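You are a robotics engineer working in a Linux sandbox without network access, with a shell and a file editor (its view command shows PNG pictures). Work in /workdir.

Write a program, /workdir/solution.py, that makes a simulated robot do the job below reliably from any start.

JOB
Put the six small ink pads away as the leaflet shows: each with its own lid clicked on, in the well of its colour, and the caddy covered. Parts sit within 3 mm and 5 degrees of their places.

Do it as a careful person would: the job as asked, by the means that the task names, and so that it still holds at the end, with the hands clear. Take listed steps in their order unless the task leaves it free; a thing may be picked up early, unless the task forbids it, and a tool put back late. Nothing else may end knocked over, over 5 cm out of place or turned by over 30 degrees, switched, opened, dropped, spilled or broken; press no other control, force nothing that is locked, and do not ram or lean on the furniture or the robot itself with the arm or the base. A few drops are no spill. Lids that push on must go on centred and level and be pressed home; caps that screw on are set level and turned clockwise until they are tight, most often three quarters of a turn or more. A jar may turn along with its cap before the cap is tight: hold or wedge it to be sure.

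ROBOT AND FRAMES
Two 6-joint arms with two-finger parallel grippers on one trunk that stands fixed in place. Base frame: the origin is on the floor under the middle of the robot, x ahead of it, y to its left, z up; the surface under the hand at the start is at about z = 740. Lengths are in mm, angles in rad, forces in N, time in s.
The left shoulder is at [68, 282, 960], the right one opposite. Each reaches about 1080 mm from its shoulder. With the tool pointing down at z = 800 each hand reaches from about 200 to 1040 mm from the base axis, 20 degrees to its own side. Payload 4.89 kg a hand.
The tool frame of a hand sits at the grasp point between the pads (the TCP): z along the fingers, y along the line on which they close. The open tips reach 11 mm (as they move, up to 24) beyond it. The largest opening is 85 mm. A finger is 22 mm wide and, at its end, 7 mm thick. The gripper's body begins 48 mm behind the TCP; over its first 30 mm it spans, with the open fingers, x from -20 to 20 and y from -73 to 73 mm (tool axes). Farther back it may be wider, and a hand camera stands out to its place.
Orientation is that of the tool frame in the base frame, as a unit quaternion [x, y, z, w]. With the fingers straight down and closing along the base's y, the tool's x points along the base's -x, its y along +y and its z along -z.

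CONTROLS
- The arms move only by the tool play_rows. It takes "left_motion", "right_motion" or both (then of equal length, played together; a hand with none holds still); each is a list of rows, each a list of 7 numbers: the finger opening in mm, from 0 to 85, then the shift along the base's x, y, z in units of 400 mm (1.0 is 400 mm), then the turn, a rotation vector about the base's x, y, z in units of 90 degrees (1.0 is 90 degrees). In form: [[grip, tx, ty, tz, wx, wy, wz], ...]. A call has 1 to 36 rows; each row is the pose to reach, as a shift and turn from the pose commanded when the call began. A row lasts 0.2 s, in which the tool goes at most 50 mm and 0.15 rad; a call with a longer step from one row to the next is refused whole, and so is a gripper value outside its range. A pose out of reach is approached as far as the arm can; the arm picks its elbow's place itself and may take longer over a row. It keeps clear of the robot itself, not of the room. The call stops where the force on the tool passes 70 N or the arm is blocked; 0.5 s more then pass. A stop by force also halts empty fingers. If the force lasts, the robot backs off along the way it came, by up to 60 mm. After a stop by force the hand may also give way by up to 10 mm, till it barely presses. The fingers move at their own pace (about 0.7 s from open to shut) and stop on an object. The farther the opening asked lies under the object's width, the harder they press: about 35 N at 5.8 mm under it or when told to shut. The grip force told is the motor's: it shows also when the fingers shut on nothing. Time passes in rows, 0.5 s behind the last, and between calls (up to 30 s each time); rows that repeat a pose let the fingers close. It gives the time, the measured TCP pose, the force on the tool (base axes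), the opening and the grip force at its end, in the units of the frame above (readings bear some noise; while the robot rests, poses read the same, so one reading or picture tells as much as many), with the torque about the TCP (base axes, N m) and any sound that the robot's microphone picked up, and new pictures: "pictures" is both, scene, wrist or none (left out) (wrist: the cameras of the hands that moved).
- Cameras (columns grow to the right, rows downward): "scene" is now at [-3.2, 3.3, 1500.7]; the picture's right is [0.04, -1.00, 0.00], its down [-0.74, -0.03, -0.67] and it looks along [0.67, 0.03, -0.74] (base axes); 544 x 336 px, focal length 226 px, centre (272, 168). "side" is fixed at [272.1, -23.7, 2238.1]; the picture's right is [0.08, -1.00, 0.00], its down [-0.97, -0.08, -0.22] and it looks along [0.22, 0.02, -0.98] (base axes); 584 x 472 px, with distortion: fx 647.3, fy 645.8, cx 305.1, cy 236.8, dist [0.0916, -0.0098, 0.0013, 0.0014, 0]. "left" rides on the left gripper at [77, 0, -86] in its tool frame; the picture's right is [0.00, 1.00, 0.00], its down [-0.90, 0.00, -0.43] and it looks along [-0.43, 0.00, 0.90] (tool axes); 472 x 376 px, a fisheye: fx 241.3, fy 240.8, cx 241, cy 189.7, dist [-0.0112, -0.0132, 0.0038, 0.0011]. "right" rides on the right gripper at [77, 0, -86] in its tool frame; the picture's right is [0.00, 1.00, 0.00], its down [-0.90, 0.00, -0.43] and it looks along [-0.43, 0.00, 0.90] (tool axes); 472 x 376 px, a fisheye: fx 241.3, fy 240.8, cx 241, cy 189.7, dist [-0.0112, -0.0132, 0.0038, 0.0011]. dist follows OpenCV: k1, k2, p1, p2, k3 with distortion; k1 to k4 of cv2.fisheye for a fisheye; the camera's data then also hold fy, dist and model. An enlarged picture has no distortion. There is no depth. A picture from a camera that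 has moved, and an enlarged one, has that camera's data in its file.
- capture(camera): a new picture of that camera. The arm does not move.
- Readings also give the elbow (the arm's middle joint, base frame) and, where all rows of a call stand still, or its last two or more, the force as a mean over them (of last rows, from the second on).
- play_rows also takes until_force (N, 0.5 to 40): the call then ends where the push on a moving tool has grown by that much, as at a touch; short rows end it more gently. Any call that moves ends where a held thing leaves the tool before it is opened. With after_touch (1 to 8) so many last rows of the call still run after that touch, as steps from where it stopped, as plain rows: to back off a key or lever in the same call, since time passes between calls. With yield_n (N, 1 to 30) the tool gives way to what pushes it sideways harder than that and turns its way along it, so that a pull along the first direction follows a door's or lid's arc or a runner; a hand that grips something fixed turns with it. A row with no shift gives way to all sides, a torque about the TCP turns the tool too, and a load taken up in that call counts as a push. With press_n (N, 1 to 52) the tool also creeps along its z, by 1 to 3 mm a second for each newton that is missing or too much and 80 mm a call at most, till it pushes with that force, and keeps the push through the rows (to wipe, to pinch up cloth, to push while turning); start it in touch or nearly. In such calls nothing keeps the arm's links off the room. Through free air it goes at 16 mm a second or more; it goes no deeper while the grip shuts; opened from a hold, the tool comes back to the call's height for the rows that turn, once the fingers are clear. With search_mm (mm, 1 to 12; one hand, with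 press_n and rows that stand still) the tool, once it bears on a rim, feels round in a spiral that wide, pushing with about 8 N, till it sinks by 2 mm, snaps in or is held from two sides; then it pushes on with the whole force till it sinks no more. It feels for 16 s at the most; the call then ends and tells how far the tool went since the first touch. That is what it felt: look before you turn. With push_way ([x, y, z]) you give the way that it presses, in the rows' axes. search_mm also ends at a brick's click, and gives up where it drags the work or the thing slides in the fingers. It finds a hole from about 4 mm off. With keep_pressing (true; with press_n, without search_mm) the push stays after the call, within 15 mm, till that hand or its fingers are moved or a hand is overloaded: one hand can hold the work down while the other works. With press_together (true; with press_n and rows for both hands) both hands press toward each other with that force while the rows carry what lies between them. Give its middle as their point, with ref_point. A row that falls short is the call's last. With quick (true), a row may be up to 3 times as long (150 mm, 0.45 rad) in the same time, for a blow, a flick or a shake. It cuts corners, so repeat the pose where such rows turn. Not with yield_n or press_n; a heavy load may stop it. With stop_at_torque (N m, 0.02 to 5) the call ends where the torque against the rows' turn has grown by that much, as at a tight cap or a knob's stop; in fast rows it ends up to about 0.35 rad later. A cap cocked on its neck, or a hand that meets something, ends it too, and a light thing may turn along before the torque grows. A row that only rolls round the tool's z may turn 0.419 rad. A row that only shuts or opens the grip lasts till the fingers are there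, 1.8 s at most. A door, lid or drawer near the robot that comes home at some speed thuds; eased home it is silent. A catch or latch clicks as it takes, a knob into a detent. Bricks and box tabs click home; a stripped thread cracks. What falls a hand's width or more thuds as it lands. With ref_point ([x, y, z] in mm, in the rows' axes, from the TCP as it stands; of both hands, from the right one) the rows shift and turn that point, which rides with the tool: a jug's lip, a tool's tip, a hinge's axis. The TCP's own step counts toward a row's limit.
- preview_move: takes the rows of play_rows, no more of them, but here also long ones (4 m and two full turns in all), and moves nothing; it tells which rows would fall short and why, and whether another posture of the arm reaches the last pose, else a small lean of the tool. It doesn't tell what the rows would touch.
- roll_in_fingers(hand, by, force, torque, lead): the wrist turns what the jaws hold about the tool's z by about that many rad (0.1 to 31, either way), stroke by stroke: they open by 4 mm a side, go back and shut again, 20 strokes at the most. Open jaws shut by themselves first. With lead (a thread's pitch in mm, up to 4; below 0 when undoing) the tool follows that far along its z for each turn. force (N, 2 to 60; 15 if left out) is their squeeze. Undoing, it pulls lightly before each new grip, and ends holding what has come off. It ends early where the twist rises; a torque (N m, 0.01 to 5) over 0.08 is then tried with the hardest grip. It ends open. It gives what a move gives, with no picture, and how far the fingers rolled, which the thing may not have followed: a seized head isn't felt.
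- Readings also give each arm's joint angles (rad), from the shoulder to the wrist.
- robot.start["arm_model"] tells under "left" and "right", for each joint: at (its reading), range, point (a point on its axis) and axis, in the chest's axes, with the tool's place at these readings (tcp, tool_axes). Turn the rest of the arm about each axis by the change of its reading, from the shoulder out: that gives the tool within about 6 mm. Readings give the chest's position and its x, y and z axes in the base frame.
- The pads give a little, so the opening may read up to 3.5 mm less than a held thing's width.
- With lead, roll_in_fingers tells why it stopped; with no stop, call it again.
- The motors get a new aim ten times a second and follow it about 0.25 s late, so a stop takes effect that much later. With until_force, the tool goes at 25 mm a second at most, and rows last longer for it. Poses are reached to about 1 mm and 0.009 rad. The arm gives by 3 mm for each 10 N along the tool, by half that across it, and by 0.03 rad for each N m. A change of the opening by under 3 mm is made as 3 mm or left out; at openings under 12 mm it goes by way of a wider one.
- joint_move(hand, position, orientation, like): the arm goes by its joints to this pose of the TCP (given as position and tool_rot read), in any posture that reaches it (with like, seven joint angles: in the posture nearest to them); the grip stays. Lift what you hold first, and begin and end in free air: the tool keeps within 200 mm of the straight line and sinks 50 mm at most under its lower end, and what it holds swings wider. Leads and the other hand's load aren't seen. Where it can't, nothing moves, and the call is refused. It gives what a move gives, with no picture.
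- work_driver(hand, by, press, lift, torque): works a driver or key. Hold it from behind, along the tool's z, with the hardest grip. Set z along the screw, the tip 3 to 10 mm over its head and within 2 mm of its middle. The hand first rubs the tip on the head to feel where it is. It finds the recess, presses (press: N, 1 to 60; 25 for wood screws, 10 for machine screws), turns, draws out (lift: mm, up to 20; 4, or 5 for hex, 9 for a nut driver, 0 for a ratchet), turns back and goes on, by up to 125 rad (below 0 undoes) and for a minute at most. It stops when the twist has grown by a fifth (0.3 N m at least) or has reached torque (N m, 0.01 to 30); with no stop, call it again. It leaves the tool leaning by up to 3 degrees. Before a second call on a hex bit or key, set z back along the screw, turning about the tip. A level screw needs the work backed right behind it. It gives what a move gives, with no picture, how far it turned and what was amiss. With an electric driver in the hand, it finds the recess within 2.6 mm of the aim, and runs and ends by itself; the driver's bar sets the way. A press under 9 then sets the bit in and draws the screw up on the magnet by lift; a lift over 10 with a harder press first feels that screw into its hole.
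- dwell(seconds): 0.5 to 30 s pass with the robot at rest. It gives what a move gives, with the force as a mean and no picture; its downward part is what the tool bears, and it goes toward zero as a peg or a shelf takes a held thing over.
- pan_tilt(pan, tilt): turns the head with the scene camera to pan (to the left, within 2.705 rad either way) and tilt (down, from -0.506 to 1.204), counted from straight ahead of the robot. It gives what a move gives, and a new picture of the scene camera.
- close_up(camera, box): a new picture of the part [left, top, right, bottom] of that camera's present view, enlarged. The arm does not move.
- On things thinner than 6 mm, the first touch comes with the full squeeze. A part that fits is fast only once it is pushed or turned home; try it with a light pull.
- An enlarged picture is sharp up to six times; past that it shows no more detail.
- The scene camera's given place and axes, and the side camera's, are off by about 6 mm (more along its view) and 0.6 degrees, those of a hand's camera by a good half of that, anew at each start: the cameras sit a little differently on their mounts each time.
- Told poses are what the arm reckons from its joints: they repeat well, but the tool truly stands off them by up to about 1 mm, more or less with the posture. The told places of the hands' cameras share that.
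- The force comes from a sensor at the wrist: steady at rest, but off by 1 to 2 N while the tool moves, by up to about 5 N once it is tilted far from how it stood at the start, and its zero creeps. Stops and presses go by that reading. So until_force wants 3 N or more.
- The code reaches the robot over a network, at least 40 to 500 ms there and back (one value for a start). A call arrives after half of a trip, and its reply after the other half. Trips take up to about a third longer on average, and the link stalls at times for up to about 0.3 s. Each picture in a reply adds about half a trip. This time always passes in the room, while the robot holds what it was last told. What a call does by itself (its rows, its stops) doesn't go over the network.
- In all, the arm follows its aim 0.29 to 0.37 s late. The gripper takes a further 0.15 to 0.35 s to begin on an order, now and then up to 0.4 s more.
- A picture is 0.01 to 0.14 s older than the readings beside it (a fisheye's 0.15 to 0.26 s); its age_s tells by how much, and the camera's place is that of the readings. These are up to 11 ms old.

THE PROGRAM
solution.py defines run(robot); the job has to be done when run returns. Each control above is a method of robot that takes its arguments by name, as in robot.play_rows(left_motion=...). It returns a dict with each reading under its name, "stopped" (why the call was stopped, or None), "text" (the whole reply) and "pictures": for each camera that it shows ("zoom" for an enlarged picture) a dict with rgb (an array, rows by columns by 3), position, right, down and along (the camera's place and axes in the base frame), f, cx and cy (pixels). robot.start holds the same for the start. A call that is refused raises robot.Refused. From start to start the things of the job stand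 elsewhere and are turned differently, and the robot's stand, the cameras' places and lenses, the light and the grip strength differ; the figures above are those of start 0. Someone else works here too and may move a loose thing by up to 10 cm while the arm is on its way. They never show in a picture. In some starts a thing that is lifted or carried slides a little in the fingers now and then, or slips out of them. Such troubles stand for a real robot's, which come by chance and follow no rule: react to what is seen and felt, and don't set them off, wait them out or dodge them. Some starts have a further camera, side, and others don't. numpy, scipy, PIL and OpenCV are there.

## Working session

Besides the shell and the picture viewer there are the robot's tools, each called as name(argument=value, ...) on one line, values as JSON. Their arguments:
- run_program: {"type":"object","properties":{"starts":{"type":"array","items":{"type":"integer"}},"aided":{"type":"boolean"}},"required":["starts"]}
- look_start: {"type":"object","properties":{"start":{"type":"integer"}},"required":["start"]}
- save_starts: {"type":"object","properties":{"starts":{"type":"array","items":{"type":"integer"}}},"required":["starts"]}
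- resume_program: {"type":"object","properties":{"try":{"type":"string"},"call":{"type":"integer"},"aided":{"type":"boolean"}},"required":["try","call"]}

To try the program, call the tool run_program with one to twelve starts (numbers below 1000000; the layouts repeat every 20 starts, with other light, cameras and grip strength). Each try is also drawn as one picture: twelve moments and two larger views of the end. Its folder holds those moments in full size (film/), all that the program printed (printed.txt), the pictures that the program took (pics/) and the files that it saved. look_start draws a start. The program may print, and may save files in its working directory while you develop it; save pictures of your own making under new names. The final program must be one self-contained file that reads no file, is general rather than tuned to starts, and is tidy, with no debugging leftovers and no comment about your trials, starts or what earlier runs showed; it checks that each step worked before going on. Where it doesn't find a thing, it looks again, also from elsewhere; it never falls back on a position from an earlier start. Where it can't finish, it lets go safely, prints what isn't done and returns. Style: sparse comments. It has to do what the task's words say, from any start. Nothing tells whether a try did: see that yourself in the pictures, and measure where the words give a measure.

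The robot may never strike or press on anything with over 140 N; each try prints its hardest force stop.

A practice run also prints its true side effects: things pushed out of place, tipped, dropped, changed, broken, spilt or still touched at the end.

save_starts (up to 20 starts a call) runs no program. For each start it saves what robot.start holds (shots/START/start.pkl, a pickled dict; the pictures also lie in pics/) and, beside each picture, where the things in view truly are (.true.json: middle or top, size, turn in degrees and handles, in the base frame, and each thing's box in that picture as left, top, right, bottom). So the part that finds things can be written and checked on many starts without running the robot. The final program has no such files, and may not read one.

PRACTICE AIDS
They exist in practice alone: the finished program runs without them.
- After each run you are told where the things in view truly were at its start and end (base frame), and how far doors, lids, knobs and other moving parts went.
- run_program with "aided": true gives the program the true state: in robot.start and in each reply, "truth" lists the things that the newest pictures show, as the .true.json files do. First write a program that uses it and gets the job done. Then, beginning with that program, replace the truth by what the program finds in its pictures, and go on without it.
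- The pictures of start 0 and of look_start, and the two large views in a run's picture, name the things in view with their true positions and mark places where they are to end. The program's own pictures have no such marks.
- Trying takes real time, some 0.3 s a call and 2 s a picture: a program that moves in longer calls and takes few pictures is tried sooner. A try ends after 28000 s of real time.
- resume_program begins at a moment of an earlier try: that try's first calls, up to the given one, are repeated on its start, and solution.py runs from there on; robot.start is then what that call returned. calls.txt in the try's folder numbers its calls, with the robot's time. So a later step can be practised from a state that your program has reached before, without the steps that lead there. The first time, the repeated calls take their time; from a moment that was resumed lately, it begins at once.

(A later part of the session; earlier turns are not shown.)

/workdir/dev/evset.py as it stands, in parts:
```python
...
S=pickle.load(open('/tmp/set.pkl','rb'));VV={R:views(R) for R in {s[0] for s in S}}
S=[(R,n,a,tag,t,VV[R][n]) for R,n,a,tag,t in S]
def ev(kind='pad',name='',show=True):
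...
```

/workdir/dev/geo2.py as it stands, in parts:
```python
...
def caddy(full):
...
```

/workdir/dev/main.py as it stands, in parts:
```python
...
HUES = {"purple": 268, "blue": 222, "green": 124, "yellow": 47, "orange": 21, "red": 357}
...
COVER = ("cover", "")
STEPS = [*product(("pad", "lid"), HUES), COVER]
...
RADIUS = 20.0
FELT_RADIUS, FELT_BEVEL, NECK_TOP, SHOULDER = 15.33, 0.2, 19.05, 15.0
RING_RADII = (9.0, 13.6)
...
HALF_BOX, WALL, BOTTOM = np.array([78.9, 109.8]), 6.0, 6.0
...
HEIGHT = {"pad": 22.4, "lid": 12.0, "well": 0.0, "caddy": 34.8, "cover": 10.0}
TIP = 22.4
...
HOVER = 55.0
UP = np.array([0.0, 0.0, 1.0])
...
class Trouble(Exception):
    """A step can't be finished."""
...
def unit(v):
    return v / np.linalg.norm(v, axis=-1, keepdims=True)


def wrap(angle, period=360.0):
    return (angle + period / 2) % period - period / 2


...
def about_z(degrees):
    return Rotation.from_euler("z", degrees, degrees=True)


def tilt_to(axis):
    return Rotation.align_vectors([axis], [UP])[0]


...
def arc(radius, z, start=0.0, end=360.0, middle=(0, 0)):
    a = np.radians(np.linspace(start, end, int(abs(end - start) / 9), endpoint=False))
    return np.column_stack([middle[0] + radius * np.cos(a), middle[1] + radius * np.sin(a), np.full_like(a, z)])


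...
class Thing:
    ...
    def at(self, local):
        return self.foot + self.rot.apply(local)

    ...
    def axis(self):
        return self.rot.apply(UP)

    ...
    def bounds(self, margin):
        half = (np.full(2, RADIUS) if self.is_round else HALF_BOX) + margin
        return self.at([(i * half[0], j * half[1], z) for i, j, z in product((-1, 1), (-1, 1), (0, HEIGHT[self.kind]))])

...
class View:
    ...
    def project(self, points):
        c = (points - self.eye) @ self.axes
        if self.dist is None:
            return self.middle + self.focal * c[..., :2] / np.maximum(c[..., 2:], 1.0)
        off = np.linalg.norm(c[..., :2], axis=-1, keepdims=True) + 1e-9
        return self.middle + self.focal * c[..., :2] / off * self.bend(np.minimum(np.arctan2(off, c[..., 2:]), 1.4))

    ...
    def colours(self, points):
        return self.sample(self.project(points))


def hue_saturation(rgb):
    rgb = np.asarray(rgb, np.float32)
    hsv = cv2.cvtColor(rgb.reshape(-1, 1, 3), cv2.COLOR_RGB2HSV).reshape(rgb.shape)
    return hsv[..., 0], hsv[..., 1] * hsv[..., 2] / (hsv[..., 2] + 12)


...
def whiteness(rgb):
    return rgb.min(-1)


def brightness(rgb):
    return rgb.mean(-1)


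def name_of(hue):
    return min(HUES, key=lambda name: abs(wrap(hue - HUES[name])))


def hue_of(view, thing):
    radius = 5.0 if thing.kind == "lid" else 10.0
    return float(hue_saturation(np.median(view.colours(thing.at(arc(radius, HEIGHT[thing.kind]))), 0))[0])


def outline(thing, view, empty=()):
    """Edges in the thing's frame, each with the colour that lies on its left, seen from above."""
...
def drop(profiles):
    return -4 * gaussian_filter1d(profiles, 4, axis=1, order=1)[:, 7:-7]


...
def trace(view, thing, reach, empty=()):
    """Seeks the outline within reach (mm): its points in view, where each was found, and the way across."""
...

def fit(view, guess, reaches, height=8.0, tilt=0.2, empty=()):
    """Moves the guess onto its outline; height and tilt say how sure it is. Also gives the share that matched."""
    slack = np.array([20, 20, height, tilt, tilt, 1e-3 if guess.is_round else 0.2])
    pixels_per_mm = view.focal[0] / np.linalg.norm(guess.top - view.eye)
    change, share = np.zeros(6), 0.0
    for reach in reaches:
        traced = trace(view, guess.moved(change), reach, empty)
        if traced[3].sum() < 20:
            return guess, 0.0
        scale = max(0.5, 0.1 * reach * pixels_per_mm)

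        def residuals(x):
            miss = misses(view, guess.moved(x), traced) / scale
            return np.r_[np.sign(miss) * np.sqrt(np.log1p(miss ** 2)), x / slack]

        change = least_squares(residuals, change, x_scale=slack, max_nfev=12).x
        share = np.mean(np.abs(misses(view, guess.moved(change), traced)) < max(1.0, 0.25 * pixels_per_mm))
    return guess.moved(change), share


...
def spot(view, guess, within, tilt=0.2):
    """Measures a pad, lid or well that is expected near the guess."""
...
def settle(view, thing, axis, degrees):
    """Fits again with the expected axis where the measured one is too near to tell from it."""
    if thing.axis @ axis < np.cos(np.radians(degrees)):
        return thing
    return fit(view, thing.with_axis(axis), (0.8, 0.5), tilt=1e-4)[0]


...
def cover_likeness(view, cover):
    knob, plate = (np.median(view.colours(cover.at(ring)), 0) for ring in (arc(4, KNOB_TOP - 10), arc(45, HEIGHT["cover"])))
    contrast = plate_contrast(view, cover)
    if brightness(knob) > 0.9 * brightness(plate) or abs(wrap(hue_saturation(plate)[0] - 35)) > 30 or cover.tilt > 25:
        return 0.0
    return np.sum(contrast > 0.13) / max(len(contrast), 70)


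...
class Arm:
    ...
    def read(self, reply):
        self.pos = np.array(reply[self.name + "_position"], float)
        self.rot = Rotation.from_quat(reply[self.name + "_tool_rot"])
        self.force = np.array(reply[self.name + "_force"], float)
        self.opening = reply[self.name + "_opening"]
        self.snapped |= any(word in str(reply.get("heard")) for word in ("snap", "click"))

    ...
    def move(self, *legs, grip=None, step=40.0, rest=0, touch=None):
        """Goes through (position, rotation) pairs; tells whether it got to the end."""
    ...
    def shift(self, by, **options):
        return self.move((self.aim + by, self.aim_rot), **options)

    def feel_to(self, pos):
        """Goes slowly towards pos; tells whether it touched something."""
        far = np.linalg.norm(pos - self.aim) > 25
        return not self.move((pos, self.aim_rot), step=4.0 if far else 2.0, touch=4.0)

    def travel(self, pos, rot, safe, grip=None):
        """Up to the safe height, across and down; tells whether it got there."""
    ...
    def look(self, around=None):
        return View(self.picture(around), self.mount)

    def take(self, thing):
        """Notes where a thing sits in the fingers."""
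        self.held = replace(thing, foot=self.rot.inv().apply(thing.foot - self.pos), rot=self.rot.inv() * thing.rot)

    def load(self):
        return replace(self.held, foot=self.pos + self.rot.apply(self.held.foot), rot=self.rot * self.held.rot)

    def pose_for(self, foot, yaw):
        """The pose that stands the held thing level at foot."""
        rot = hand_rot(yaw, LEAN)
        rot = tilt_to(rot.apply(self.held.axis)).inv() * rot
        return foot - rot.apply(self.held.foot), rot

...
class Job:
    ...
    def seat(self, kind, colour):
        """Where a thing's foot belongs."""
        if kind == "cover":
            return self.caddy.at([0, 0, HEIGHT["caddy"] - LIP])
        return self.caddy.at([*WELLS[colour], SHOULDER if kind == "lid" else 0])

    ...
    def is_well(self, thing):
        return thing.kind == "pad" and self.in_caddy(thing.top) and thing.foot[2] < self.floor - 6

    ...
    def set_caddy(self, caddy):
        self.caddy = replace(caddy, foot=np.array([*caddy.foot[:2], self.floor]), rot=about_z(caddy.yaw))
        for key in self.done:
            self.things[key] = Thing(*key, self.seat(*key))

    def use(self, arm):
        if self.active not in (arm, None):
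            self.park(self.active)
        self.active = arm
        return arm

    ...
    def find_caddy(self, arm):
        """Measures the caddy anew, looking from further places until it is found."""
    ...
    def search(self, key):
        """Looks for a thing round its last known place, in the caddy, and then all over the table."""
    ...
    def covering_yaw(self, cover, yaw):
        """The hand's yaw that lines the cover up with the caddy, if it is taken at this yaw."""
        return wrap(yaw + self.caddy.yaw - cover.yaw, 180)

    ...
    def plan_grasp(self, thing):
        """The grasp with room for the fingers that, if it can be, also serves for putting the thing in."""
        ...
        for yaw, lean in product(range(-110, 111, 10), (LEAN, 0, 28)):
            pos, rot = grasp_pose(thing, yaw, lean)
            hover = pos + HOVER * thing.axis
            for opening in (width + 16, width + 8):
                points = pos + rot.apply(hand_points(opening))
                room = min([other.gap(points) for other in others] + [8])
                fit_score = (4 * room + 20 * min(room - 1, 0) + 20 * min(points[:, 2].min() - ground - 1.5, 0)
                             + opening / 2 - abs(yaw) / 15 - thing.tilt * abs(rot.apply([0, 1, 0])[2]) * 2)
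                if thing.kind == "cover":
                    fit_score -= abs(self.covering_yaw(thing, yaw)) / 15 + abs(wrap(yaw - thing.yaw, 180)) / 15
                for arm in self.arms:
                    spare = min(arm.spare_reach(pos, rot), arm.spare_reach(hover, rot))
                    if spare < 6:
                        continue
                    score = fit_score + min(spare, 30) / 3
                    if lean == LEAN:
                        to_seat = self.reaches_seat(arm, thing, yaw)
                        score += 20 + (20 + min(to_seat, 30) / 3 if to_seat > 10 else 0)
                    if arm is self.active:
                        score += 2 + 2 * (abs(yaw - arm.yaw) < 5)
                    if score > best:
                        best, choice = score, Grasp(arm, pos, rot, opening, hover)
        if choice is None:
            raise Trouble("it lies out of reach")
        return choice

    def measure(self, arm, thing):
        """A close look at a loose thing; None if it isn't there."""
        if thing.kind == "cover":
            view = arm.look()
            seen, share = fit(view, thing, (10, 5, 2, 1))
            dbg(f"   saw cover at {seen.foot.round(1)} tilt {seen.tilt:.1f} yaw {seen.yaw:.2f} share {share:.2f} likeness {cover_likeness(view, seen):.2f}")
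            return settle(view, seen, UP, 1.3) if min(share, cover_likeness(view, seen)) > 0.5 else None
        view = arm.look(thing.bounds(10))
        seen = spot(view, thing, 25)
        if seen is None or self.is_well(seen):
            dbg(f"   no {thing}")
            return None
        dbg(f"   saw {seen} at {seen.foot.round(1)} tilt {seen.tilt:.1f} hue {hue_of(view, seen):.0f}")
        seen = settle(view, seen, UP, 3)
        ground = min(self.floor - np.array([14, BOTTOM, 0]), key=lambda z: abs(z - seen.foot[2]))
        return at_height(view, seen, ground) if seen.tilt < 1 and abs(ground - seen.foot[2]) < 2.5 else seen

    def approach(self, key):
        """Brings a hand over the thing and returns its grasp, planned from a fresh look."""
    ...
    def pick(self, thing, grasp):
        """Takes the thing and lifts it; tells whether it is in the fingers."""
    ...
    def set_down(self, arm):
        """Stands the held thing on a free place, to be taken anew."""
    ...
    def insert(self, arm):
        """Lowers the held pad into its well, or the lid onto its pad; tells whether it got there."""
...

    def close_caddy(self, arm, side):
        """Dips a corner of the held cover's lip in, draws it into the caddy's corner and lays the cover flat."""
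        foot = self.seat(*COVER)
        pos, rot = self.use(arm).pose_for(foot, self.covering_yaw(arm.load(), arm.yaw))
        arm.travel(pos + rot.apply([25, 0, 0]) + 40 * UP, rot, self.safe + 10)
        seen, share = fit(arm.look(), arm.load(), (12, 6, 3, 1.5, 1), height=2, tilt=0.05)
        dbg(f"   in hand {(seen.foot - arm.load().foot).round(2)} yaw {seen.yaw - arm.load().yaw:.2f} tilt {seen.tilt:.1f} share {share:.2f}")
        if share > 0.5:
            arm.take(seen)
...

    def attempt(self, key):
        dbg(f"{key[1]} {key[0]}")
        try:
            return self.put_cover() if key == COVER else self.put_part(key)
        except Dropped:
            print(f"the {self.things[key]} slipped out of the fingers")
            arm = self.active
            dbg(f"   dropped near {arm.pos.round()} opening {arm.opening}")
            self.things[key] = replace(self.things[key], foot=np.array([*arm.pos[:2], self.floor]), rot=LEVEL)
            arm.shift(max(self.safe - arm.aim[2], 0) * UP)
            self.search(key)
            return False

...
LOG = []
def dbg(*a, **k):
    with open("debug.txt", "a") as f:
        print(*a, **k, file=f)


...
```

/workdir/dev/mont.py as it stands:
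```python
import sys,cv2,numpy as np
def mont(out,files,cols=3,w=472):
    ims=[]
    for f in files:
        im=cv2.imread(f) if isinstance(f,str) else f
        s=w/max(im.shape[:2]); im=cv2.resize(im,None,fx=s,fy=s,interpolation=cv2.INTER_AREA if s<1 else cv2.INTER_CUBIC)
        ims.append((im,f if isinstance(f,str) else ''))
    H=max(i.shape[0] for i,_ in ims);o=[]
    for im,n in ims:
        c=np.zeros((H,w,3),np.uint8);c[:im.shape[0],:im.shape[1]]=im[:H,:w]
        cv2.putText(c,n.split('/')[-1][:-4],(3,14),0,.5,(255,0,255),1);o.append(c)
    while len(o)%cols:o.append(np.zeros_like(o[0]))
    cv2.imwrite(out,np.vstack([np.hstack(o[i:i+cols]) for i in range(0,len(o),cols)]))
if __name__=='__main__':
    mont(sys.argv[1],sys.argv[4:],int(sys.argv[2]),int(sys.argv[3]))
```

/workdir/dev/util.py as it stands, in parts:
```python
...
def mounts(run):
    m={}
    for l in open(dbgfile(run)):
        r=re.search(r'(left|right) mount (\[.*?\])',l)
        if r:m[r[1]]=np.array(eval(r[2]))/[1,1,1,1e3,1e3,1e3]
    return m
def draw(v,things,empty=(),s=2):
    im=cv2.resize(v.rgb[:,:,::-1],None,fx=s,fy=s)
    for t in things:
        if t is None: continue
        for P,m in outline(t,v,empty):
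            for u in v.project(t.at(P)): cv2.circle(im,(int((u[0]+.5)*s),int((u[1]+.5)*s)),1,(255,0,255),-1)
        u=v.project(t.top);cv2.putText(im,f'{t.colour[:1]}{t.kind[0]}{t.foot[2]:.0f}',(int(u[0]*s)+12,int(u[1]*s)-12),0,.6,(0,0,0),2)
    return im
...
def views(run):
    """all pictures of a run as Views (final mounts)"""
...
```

```bash
cd /workdir && cat > /tmp/t6.py <<'E'
import sys; sys.path.insert(0,'dev')
from evset import *
import evset
evset.S[:]=[s for s in evset.S if not (s[0].endswith('013_start2') and s[1]>33)]
def mk(k,c,mode=0):
    def end_of(colour, profiles):
        light = profiles ** 2.2
        light = 150 * light / (light.mean((1, 2), keepdims=True) + 300)
        if colour in HUES:
            tint = profiles @ np.cos(np.radians(HUES[colour] - np.array([0, 120, 240])))
            fall = drop(800 * tint / (profiles.sum(-1) + 20))
            w=-drop(np.log(whiteness(profiles)+c))
            if mode==0: fall = fall + k*np.maximum(w,0)
            elif mode==1: fall = fall + k*w*(len(profiles)==19)
            elif mode==2: fall = fall + np.minimum(k*np.maximum(w,0),3*np.maximum(fall,0))
            nearness = np.exp(-((np.arange(fall.shape[1]) - fall.argmax(1)[:, None]) / 11) ** 2)
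            place = (np.linalg.norm(drop(light), axis=-1) * nearness).argmax(1)
        else:
            fall = drop(whiteness(light) if colour == "white" else brightness(light))
            place = fall.argmax(1)
        return place + 7, (fall.max(1) > 2.5) & (fall.argmax(1) > 0) & (fall.argmax(1) < fall.shape[1] - 1)
    return end_of
for k,c,m in ((400,20,0),(300,20,1),(400,20,2)):
    main.end_of=mk(k,c,m);ev(name=(k,c,m))
E
time python /tmp/t6.py | sed 's/np.float64//g'
```

```text
(400, 20, 0)
  hover    79 tilt 0.31+-0.18 dz 0.05+-0.19 max 0.5 abs -0.04 share 0.99 min 0.90
  seated   80 tilt 0.45+-0.18 dz 0.11+-0.16 max 0.5 abs -0.01 share 1.00 min 0.93
  target   74 tilt 0.57+-0.19 dz -0.04+-0.18 max 0.5 abs 0.01 share 1.00 min 0.95
  held     80 tilt -0.05+-0.82 dz -0.38+-0.69 max 1.9 abs -0.52 share 0.95 min 0.72
  bad: []
(300, 20, 1)
  hover    79 tilt 0.04+-0.26 dz 0.16+-0.24 max 0.8 abs 0.11 share 0.99 min 0.92
  seated   80 tilt 0.32+-0.51 dz 0.03+-0.22 max 0.5 abs -0.04 share 1.00 min 0.88
  target   74 tilt 0.43+-0.72 dz -0.09+-0.27 max 0.7 abs -0.02 share 0.99 min 0.50
  held     80 tilt -0.08+-0.49 dz -0.37+-0.69 max 2.0 abs -0.46 share 0.96 min 0.78
  bad: [('013_start0', 51, 'target', 'purple', (4.3), (-0.4)), ('013_start0', 55, 'target', 'blue', (4.6), (-0.4)), ('015_start5', 40, 'seated', 'blue', (4.3), (-0.2))]
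(400, 20, 2)
  hover    79 tilt 0.30+-0.20 dz 0.07+-0.19 max 0.5 abs -0.06 share 0.99 min 0.93
  seated   80 tilt 0.41+-0.20 dz 0.10+-0.17 max 0.5 abs -0.06 share 1.00 min 0.95
  target   74 tilt 0.52+-0.18 dz -0.08+-0.23 max 0.7 abs -0.07 share 1.00 min 0.95
  held     80 tilt 0.05+-0.47 dz -0.37+-0.69 max 1.9 abs -0.54 share 0.96 min 0.78
  bad: []
real	0m46.223s
user	0m46.058s
sys	0m0.307s
```

```bash
cd /workdir && python - <<'E'
s=open('dev/main.py').read()
a='''        fall = drop(800 * tint / (profiles.sum(-1) + 20))
'''
assert a in s
s=s.replace(a,a+'''        fall += np.clip(-400 * drop(np.log(whiteness(profiles) + 20)), 0, 3 * np.maximum(fall, 0))
''').replace('15.33, 0.2, 19.05','15.37, 0.2, 19.25')
open('dev/main.py','w').write(s)
E
cat > /tmp/t7.py <<'E'
import sys; sys.path.insert(0,'dev')
from evset import *
import evset
evset.S[:]=[s for s in evset.S if not (s[0].endswith('013_start2') and s[1]>33)]
ev()
def near(v,t):
    x,y,_=t.rot.inv().apply(v.eye-t.foot);return np.degrees(np.arctan2(y,x))
def h_top(v,t): return hue_of(v,t)
def h_side(v,t):
    n=near(v,t);P=np.vstack([arc(20,z,n-54,n+63) for z in (4,8)]);return float(hue_saturation(np.median(v.colours(t.at(P)),0))[0])
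def h_mix(v,t):
    n=near(v,t);P=np.vstack([arc(20,z,n-54,n+63) for z in (4,8)]+[arc(5,12)]);c=v.colours(t.at(P))
    w=(hue_saturation(c)[1]**2*np.where(c.max(1)>248,.05,1))
    return float(hue_saturation(w@c/w.sum())[0])
def h_sel(v,t):
    top=np.median(v.colours(t.at(arc(5,12))),0)
    return h_side(v,t) if top.max()>245 else h_top(v,t)
for kind,fs in (('lid',(h_top,h_side,h_mix,h_sel)),('pad',(h_top,))):
  for f in fs:
    o={}
    for R,n,a,tag,t,v in evset.S:
        if t.kind!=kind: continue
        col='orange' if R.endswith('015_start18') and n in(75,76) and kind=='lid' else t.colour
        o.setdefault(col,[]).append(HUES[col]+wrap(f(v,t)-HUES[col]))
    print(kind,f.__name__,{c:tuple(np.percentile(o[c],(0,50,100)).round().astype(int).tolist()) for c in HUES})
E
python /tmp/t7.py | sed 's/np.float64//g'
```

```text
  hover    79 tilt -0.04+-0.18 dz 0.08+-0.18 max 0.5 abs -0.03 share 0.99 min 0.92
  seated   80 tilt 0.07+-0.20 dz 0.08+-0.17 max 0.5 abs -0.06 share 1.00 min 0.97
  target   74 tilt 0.19+-0.18 dz -0.10+-0.23 max 0.7 abs -0.11 share 1.00 min 0.97
  held     80 tilt -0.28+-0.48 dz -0.26+-0.70 max 1.8 abs -0.41 share 0.96 min 0.82
  bad: []
lid h_top {'purple': (259, 268, 291), 'blue': (220, 223, 227), 'green': (96, 122, 139), 'yellow': (43, 48, 60), 'orange': (15, 22, 35), 'red': (351, 359, 365)}
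lid h_side {'purple': (271, 287, 337), 'blue': (217, 224, 232), 'green': (75, 106, 120), 'yellow': (36, 42, 47), 'orange': (15, 21, 28), 'red': (356, 364, 368)}
lid h_mix {'purple': (264, 271, 293), 'blue': (220, 223, 227), 'green': (100, 117, 134), 'yellow': (39, 44, 52), 'orange': (17, 21, 23), 'red': (354, 361, 364)}
lid h_sel {'purple': (259, 268, 291), 'blue': (220, 223, 227), 'green': (96, 122, 139), 'yellow': (37, 45, 58), 'orange': (15, 21, 28), 'red': (351, 360, 365)}
pad h_top {'purple': (260, 267, 287), 'blue': (219, 222, 226), 'green': (105, 122, 133), 'yellow': (41, 46, 50), 'orange': (17, 21, 24), 'red': (353, 359, 362)}
```

```bash
cd /workdir && cat > dev/ed.py <<'E'
class Ed:
    def __init__(s,f='/workdir/dev/main.py'): s.f=f;s.s=open(f).read()
    def swap(s,a,b,new):
        assert s.s.count(a)==1,(a,s.s.count(a));i=s.s.index(a);j=s.s.index(b,i+1);s.s=s.s[:i]+new+s.s[j:]
    def rep(s,a,b,n=1):
        assert s.s.count(a)==n,(a,s.s.count(a));s.s=s.s.replace(a,b)
    def save(s): compile(s.s,s.f,'exec');open(s.f,'w').write(s.s)
E
python - <<'E'
import sys; sys.path.insert(0,'dev')
from ed import Ed
e=Ed()
e.rep('{"purple": 268, "blue": 222, "green": 124, "yellow": 47, "orange": 21, "red": 357}','{"purple": 270, "blue": 222, "green": 122, "yellow": 45, "orange": 20, "red": 358}')
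e.swap('def hue_of(','def outline(','''def bearing(view, thing):
    """In which direction the camera lies, in degrees round the thing's axis."""
    x, y, _ = thing.rot.inv().apply(view.eye - thing.foot)
    return np.degrees(np.arctan2(y, x))


def hue_of(view, thing):
    """From the top and the near side; glare and overexposure count little."""
    near = bearing(view, thing)
    side = {"lid": [(RADIUS, 4), (RADIUS, 8)], "pad": [(FELT_RADIUS, 21)], "well": []}[thing.kind]
    points = [arc(5, HEIGHT[thing.kind])] + [arc(radius, z, near - 54, near + 63) for radius, z in side]
    rgb = view.colours(thing.at(np.vstack(points)))
    weights = (hue_saturation(rgb)[1] + 0.01) ** 2 * np.where(rgb.max(1) > 248, 0.05, 1)
    return float(hue_saturation(weights @ rgb / weights.sum())[0])


def named(view, thing):
    return replace(thing, colour=name_of(hue_of(view, thing)))


''')
e.rep('''        x, y, _ = thing.rot.inv().apply(view.eye - thing.foot)
        near = np.degrees(np.arctan2(y, x))
''','''        near = bearing(view, thing)
''')
e.rep('seen.append(replace(thing, colour=name_of(hue_of(view, thing))))','seen.append(named(view, thing))')
e.rep('''    if share < 0.6 or np.linalg.norm(thing.top - guess.top) > within or name_of(hue_of(view, thing)) != guess.colour:
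        return None
    return thing
''','''    return named(view, thing) if share > 0.6 and np.linalg.norm(thing.top - guess.top) < within else None
''')
e.rep('if seen is None or self.is_well(seen):','if seen is None or seen.key != thing.key or self.is_well(seen):')
e.rep('''            arm.take(seen)
        found = spot(view, target, 25, tilt=1e-4)
        if found is None or abs''','''            arm.take(seen)
            if seen.key != load.key:
                del self.things[load.key]
                raise Trouble("it has another colour")
        found = spot(view, target, 25, tilt=1e-4)
        if found is None or found.key != target.key or abs''')
e.save()
E
python - <<'E'
import sys; sys.path.insert(0,'dev')
from util import *
V=views('runs/015_start8');ims=[]
for n in (79,81):
    v=V[n];L=V.log[n];rot=Rotation.from_quat(L['quat'])
    foot=L['pos']+rot.apply([4,0,TIP])-UP*(13+7*np.sin(np.radians(15)))
    g=Thing('cover','',foot,about_z(-.5));t,s=fit(v,g,(12,6,3,1.5,1),height=2,tilt=.05)
    print(t.foot-foot,t.rot.as_rotvec(degrees=True),s)
    im=draw(v,[g],s=3)
    for u in v.project(g.at(np.vstack([arc(12.7,31),arc(10.7,10)]))): cv2.circle(im,tuple(((u+.5)*3).astype(int)),1,(0,255,255),-1)
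    tr=trace(v,t,1)
    for u,c in zip(tr[1],tr[3]): cv2.circle(im,tuple(((u+.5)*3).astype(int)),2,(0,255,0) if c else (0,0,255),-1)
    ims.append(im[:950])
mont('/tmp/m.png',ims,2,950)
E
```

```text
[0.07 2.02 0.92] [-1.07  0.18 -0.65] 0.9101123595505618
[-0.89 -0.43  0.71] [ 0.31  1.17 -0.72] 0.8651685393258427
```

View /tmp/m.png

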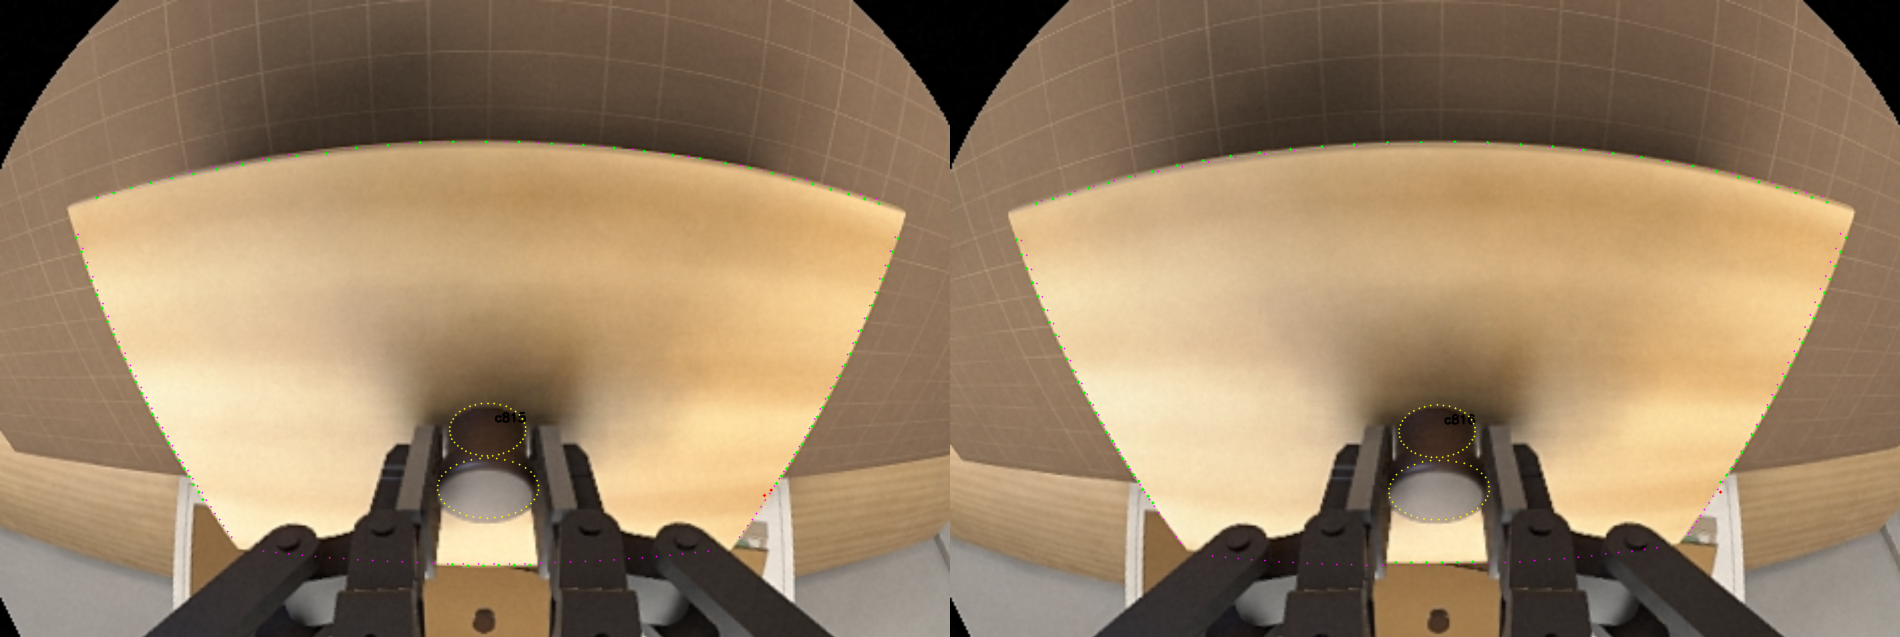

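```bash
cd /workdir && python - <<'E'
import sys; sys.path.insert(0,'dev')
from ed import Ed
e=Ed()
e.rep('''def fit(view, guess, reaches, height=8.0, tilt=0.2, empty=()):
    """Moves the guess onto its outline; height and tilt say how sure it is. Also gives the share that matched."""
    slack = np.array([20, 20, height,''','''def fit(view, guess, reaches, aside=20.0, height=8.0, tilt=0.2, empty=()):
    """Moves the guess onto its outline, as far as it is unsure. Also gives the share of the outline that matched."""
    slack = np.array([aside, aside, height,''')
e.swap('    def close_caddy(','    def attempt(','''    def sight_cover(self, arm):
        """Notes how the cover has turned in the fingers, and where it has slid to, if that is clear."""
        view, load = arm.look(), arm.load()
        seen, share = fit(view, load, (12, 6, 3, 1.5, 1), height=2, tilt=0.05)
        dbg(f"   in hand {(seen.foot - load.foot).round(2)} rot {(seen.rot * load.rot.inv()).as_rotvec(degrees=True).round(1)} share {share:.2f}")
        if np.linalg.norm(seen.foot - load.foot) < 3:
            seen, share = fit(view, replace(seen, foot=load.foot), (3, 1.5, 1), aside=0.1, height=0.1, tilt=0.05)
            dbg(f"   fixed {(seen.foot - load.foot).round(2)} rot {(seen.rot * load.rot.inv()).as_rotvec(degrees=True).round(1)} share {share:.2f}")
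        if share > 0.5:
            arm.take(seen)

    def close_caddy(self, arm, side):
        """Dips a corner of the held cover's lip in, draws it into the caddy's corner and lays the cover flat."""
        foot = self.seat(*COVER)
        pos, rot = self.use(arm).pose_for(foot, self.covering_yaw(arm.load(), arm.yaw))
        arm.travel(pos + rot.apply([25, 0, 0]) + 40 * UP, rot, self.safe + 10)
        self.sight_cover(arm)
        pos, rot = arm.pose_for(foot, self.covering_yaw(arm.load(), arm.yaw))

        signs = np.array([-1.0 if abs(self.caddy.yaw) < 90 else 1.0, side])
        corner, way, axis = (self.caddy.rot.apply([*(signs * size), z])
                             for size, z in ((HALF_BOX - WALL, 0), (1, 0), ((0.03, 0.045), 1)))
        tilt = tilt_to(unit(axis))
        tipped, tipped_rot = foot + corner + tilt.apply(pos - foot - corner), tilt * rot
        arm.move((tipped - 3 * way + 30 * UP, tipped_rot), (tipped - 3 * way + 12 * UP, tipped_rot), step=15.0)
        arm.feel_to(tipped - 3 * way - 2 * UP)
        rise = (arm.pos[2] - tipped[2] + 0.8) * UP
        dbg(f"   dipped {rise[2]:.1f} force {arm.force}")
        if rise[2] < 5:
            arm.move((tipped - 3 * way + rise, tipped_rot), (tipped + 3.5 * way + rise, tipped_rot), step=1.5)
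            dbg(f"   drawn force {arm.force}")
            arm.move((pos + 3.2 * way + rise, rot), step=1.0)
            dbg(f"   flat force {arm.force}")
            touched = arm.feel_to(pos + 3.2 * way - 5 * UP)
            dbg(f"   touch {(arm.load().foot - foot).round(2)} {touched} force {arm.force}")
            if touched and abs(arm.load().foot[2] - foot[2]) < 1.8:
                self.set_caddy(replace(self.caddy, foot=arm.load().foot))
                return True
        arm.shift(HOVER * UP)
        return False

''')
e.save()
E
cat > dev/mkres.py <<'E'
"""mkres.py RUN EXPFILE : solution.py = main.py + state restore + experiment"""
import sys; sys.path.insert(0,'/workdir/dev')
from util import *
R=sys.argv[1];n=int(R.split('start')[1]);m=mounts(R);txt=open(R+'/debug.txt').read()
cs=[(np.array(a.split(),float),float(y)) for a,y in re.findall(r'mount .*? caddy \[(.*?)\] (\S+) share 0.[6-9]',txt)]
st=pickle.load(open(f'/workdir/shots/{n%20}/start.pkl','rb'))
s=open('/workdir/dev/main.py').read()+f'''

def restore(robot):
    start = dict(robot.start)
    start["arm_model"] = {json.loads(json.dumps(st['arm_model'],default=lambda a:a.tolist()))!r}
    start["chest position"] = {np.array(st['chest position']).tolist()}
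    start["pictures"] = {{k: robot.capture(camera=k)["pictures"][k] for k in ("left", "right")}}
    class R:
        def __getattr__(s, k): return getattr(robot, k)
    r = R(); r.start = start; r.n = 1
    LOG.extend([dict(arm=k, pos=np.zeros(3), quat=[0, 1, 0, 0], opening=85) for k in ("left", "right")])
    job = Job(r)
    for arm, m in zip(job.arms, {[m['left'].tolist(),m['right'].tolist()]}):
        arm.mount = np.array(m); dbg(f"{{arm.name}} mount {{np.round(arm.mount * [1, 1, 1, 1e3, 1e3, 1e3], 2).tolist()}}")
    job.floor = {np.mean([c[0][2] for c in cs])}
    job.active = min(job.arms, key=lambda a: a.pos[2])
    job.set_caddy(Thing("caddy", "", np.array({cs[-1][0].tolist()}), about_z({cs[-1][1]})))
    return job

'''+open(sys.argv[2]).read()
open('/workdir/solution.py','w').write(s)
E
cat > dev/exp_cover.py <<'E'
def run_(robot):
    job = restore(robot)
    job.done = set(STEPS[:-1]); job.clicked = set(HUES); job.set_caddy(job.caddy)
    job.search(COVER)
    rng = np.random.default_rng(1)
    for k in range(12):
        arm = job.plan_grasp(job.things[COVER]).arm
        job.find_caddy(arm)
        err = rng.uniform(-1, 1, 3) * [1.5, 1.5, 0.6] * (k > 1)
        job.set_caddy(replace(job.caddy, foot=job.caddy.foot + [*err[:2], 0], rot=about_z(job.caddy.yaw + err[2])))
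        grasp = job.approach(COVER)
        job.pick(job.things[COVER], grasp)
        side = (1, -1)[k % 2]
        ok = job.close_caddy(arm, side)
        dbg(f"TRIAL {k} side {side} err {err.round(1)} ok {ok}")
        if ok:
            arm.shift(HOVER * UP)
        job.set_down(arm)
E
python dev/mkres.py runs/015_start8 dev/exp_cover.py; grep -n "capture" runs/015_start8/calls.txt | tail -9 | cut -c1-100
```

```text
50:50 72.6 s capture
53:53 75.7 s capture
183:183 285.4 s capture
308:308 456.9 s capture
311:311 460.5 s capture
317:317 470.8 s capture
326:326 491.4 s capture
329:329 501.5 s capture
338:338 516.2 s capture
```

resume_program(try="015_start8", call=308, aided=true)

```text
start 8: the program ran to its end; ended at 929 s after 246 calls; force stops 0; side effects: none; picture: runs/016_start8/film.png
truly, at the start (base frame, mm): ink caddy middle [815.0, -39.0, 768.0], turned -91.0 degrees; small ink pad middle [938.0, 337.0, 757.0], turned 61.0 degrees; small ink pad middle [762.0, 118.0, 759.0], turned -119.0 degrees; small ink pad middle [763.0, 398.0, 758.0], turned 93.0 degrees; small ink pad middle [842.0, 125.0, 759.0], turned 163.0 degrees; small ink pad middle [836.0, 390.0, 759.0], turned 178.0 degrees; small ink pad middle [676.0, 203.0, 759.0], turned -73.0 degrees; caddy cover middle [822.0, -314.0, 764.0], turned -91.0 degrees; small ink lid middle [607.0, -265.0, 754.0], turned -89.0 degrees; small ink lid middle [584.0, -171.0, 754.0], turned -75.0 degrees; small ink lid middle [675.0, -438.0, 754.0], turned 110.0 degrees; small ink lid middle [635.0, 98.0, 754.0], turned -163.0 degrees; small ink lid middle [606.0, -400.0, 754.0], turned -114.0 degrees; small ink lid middle [509.0, 48.0, 746.0], turned -160.0 degrees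; brown project board middle [755.0, -38.0, 744.0], turned -91.0 degrees; folded teal t-shirt middle [696.0, -632.0, 771.0], turned -89.0 degrees
truly, at the end (base frame, mm): ink caddy middle [783.0, -48.0, 768.0], turned -89.0 degrees; small ink pad middle [816.0, 17.0, 765.0], turned 62.0 degrees; small ink pad middle [816.0, -47.0, 765.0], turned -66.0 degrees; small ink pad middle [817.0, -111.0, 765.0], turned -176.0 degrees; small ink pad middle [750.0, 17.0, 765.0], turned 163.0 degrees; small ink pad middle [750.0, -48.0, 765.0], turned -179.0 degrees; small ink pad middle [751.0, -113.0, 765.0], turned -71.0 degrees; caddy cover middle [783.0, -324.0, 764.0], turned -89.0 degrees; small ink lid middle [816.0, 17.0, 775.0], turned -88.0 degrees; small ink lid middle [816.0, -47.0, 775.0], turned -74.0 degrees; small ink lid middle [817.0, -111.0, 775.0], turned 111.0 degrees; small ink lid middle [750.0, 17.0, 775.0], turned -163.0 degrees; small ink lid middle [750.0, -48.0, 775.0], turned -112.0 degrees; small ink lid middle [751.0, -113.0, 775.0], turned -155.0 degrees; brown project board middle [755.0, -38.0, 744.0], turned -91.0 degrees; folded teal t-shirt middle [699.0, -628.0, 750.0], turned -91.0 degrees
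```

```bash
cd /workdir && cat > dev/trials.sh <<'E'
grep -E "in hand|fixed|dipped|drawn|flat|touch|TRIAL" $1/debug.txt | sed -E 's/\[[0-9]+\]//g; s/ +/ /g; s/force //; s/ share.*//' | awk '{printf "%s;",$0} /TRIAL/{printf "\n"}'
E
R=$(ls -d runs/* | tail -1); echo $R; bash dev/trials.sh $R
```

```text
runs/016_start8
 in hand [0.27 0.35 0.33] rot [-0.3 0.2 -0. ]; fixed [0.17 0.03 0.21] rot [-0.1 0.3 -0. ]; dipped -0.2 [ 1.1 0.4 -0.6]; drawn [ 3.4 -2.1 0. ]; flat [ 2.2 -0.1 0.2]; touch [-2.85 3.02 -0.36] True [ 1.4 0.4 -0.7];TRIAL 0 side 1 err [ 0. 0. -0.] ok True;
 in hand [-0.18 2.58 -0.01] rot [-1.3 0.2 0. ]; fixed [-0. 0.21 -0.04] rot [-0.1 0.2 0.1]; dipped 0.6 [1.4 1.8 1.8]; drawn [5.1 4.2 0.2]; flat [ 0.9 1.3 -1. ]; touch [-3.47 -2.94 -0.49] True [ 0.3 -0.1 2.1];TRIAL 1 side -1 err [ 0. -0. -0.] ok True;
 in hand [-0.83 0.49 -0.09] rot [-0.3 0.1 -0. ]; fixed [-0.35 0.04 -0.11] rot [-0.1 0.1 -0. ]; dipped 0.4 [1.5 0.4 0.1]; drawn [ 5. -3.5 -0.1]; flat [ 1.1 -3.2 0.2]; touch [-3.11 3.94 -0.53] True [ 0.2 -1.9 0.8];TRIAL 2 side 1 err [ 1. -0.3 0.1] ok True;
 in hand [-0.38 0.71 -0.32] rot [-0.4 0.2 -0. ]; fixed [-0.27 0.07 -0.23] rot [-0.1 0.1 0. ]; dipped -0.8 [ 1.9 0.5 -0.1]; drawn [ 5. 4.3 -0.9]; flat [0.7 0.9 3.6]; touch [-3. -2.99 -0.32] True [1.7 0.7 1.5];TRIAL 3 side -1 err [-1.4 0.8 0. ] ok True;
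 in hand [0.34 1.08 0.47] rot [-0.8 0.1 0. ]; fixed [0.25 0.09 0.32] rot [-0.3 0.2 0.1]; dipped -0.4 [0.4 0.4 0.5]; drawn [ 4.1 -2.6 0.2]; flat [ 3.7 -0.2 0.5]; touch [-2.72 3.1 -0.03] True [1.3 0.4 0.2];TRIAL 4 side 1 err [-0.5 0.9 -0.2] ok True;
 in hand [-0.29 1.09 0.1 ] rot [-0.6 0.1 -0. ]; fixed [-0.1 0.1 0.04] rot [-0.1 0.1 0.2]; dipped -0.2 [0.8 1.3 1.8]; drawn [4.9 3.9 0.1]; flat [ 0.9 1.2 -0.3]; touch [-3.53 -2.82 -0.45] True [1.7 1.1 0.1];TRIAL 5 side -1 err [-0.1 -1.1 -0.1] ok True;
 in hand [-0.56 2.22 0.53] rot [-1.1 0.2 0. ]; fixed [-0.15 0.17 0.32] rot [-0.1 0.2 0. ]; dipped -0.7 [ 0.8 1. -0.1]; drawn [ 5.3 -1.7 0.9]; flat [4.8 0.7 3.2]; touch [-2. 3.76 1.66] True [ 3.9 -0.1 -0.4];TRIAL 6 side 1 err [-0.9 -0.7 0.3] ok True;
 in hand [-0.71 1.91 0.19] rot [-0.7 0.2 0. ]; fixed [-0.32 0.15 0.07] rot [0.1 0.2 0.1]; dipped 0.1 [1. 2. 1.8]; drawn [ 4.6 3.9 -0.3]; flat [1.9 4.8 1.1]; touch [-3.25 -3.35 -0.4 ] True [1.6 1.4 0.5];TRIAL 7 side -1 err [-0.7 -0. 0.6] ok True;
 in hand [-0.46 -0.31 -0.14] rot [-0.1 0.2 0.1]; fixed [-0.23 -0.02 -0.13] rot [-0.2 0.1 0.1]; dipped -0.3 [0.7 0.1 1.2]; drawn [ 3.6 -3.2 -0.2]; flat [ 1.8 0.4 -0.3]; touch [-3.11 3.09 -0.5 ] True [1.5 0.7 1. ];TRIAL 8 side 1 err [1.4 0.7 0. ] ok True;
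 in hand [-0.55 1.25 -0.25] rot [-0.8 -0.1 -0.1]; fixed [-0.25 0.11 -0.18] rot [-0.2 -0.1 0.1]; dipped -0.5 [-0.5 1. 1.5]; drawn [4.8 3.5 0.4]; flat [ 1. 2.8 -0.7]; touch [-2.81 -2.89 -0.63] True [1. 1.7 0.9];TRIAL 9 side -1 err [-0.7 -1. 0.6] ok True;
 in hand [-0.38 1.09 0.19] rot [-0.7 0.2 -0.1]; fixed [-0.21 0.09 0.09] rot [-0.2 0.2 0. ]; dipped -0.4 [ 0.5 -0.7 1.9]; drawn [ 3.8 -1.7 -0.3]; flat [4.1 1.9 2.7]; touch [-2.58 3.29 1.56] True [1.7 0.8 0.6];TRIAL 10 side 1 err [ 0. -1.2 0.1] ok True;
 in hand [-0.27 0.72 0.19] rot [-0.5 -0.1 -0. ]; fixed [-0.18 0.06 0.09] rot [-0.1 -0. 0.1]; dipped -0.2 [1.7 2. 2.4]; drawn [ 3.7 5.1 -0.8]; flat [1.9 5.6 0.1]; touch [-2.96 -2.7 -0.47] True [0.7 1.7 0.2];TRIAL 11 side -1 err [0.8 0.3 0.5] ok True;
```

```bash
cd /workdir && python - <<'E'
import sys; sys.path.insert(0,'dev')
from ed import Ed
e=Ed()
e.swap('        signs = np.array([-1.0','    def attempt(','''        signs = np.array([-1.0 if abs(self.caddy.yaw) < 90 else 1.0, side])

        def outward(x, y):
            return self.caddy.rot.apply([*(signs * (x, y)), 0])

        corner, tilt = foot + outward(*(HALF_BOX - WALL)), tilt_to(unit(UP + outward(0.03, 0.045)))
        tipped, tipped_rot = corner + tilt.apply(pos - corner), tilt * rot
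        inside = tipped - outward(3, 3)
        arm.move((inside + 30 * UP, tipped_rot), (inside + 12 * UP, tipped_rot), step=15.0)
        arm.feel_to(inside - 2 * UP)
        rise = (arm.pos[2] - tipped[2] + 0.8) * UP
        dbg(f"   dipped {rise[2]:.1f} force {arm.force}")
        if rise[2] < 4:
            arm.move(*[(tipped + rise + outward(*xy), tipped_rot) for xy in ((-3, -3), (3, -1), (3, 5.5))], step=1.5)
            dbg(f"   drawn force {arm.force}")
            arm.move((pos + rise + outward(2.7, 5.2), rot), step=1.0)
            dbg(f"   flat force {arm.force}")
            touched = arm.feel_to(pos + outward(2.7, 5.2) - 5 * UP)
            dbg(f"   touch {(arm.load().foot - foot).round(2)} {touched} force {arm.force}")
            if touched and abs(arm.load().foot[2] - foot[2]) < 1.2:
                self.set_caddy(replace(self.caddy, foot=arm.load().foot))
                return True
        arm.shift(HOVER * UP)
        return False

''')
e.swap('        if thing.kind == "cover":\n            view = arm.look()','        ground = min(self.floor','''        if thing.kind == "cover":
            view = arm.look()
            seen, share = fit(view, thing, (10, 5, 2, 1))
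            dbg(f"   saw cover at {seen.foot.round(1)} tilt {seen.tilt:.1f} yaw {seen.yaw:.2f} share {share:.2f} likeness {cover_likeness(view, seen):.2f}")
            if min(share, cover_likeness(view, seen)) < 0.5:
                return None
        else:
            view = arm.look(thing.bounds(10))
            seen = spot(view, thing, 25)
            if seen is None or seen.key != thing.key or self.is_well(seen):
                dbg(f"   no {thing}")
                return None
            dbg(f"   saw {seen} at {seen.foot.round(1)} tilt {seen.tilt:.1f} hue {hue_of(view, seen):.0f}")
        seen = settle(view, seen, UP, 2.5 if seen.is_round else 1.2)
''')
e.save()
E
sed -i 's/rng.uniform(-1, 1, 3) \* \[1.5, 1.5, 0.6\] \* (k > 1)/rng.uniform(-1, 1, 3) * [2, 2, 0.8]/; s/default_rng(1)/default_rng(2)/; s/range(12)/range(16)/' dev/exp_cover.py; python dev/mkres.py runs/015_start7 dev/exp_cover.py; grep -n "capture" runs/015_start7/calls.txt | tail -18 | cut -c1-100 | head -6
```

```text
265:265 445.6 s capture
271:271 457.7 s capture
280:280 479.9 s capture
283:283 490.3 s capture
292:292 507.8 s capture
294:294 510.8 s capture
```

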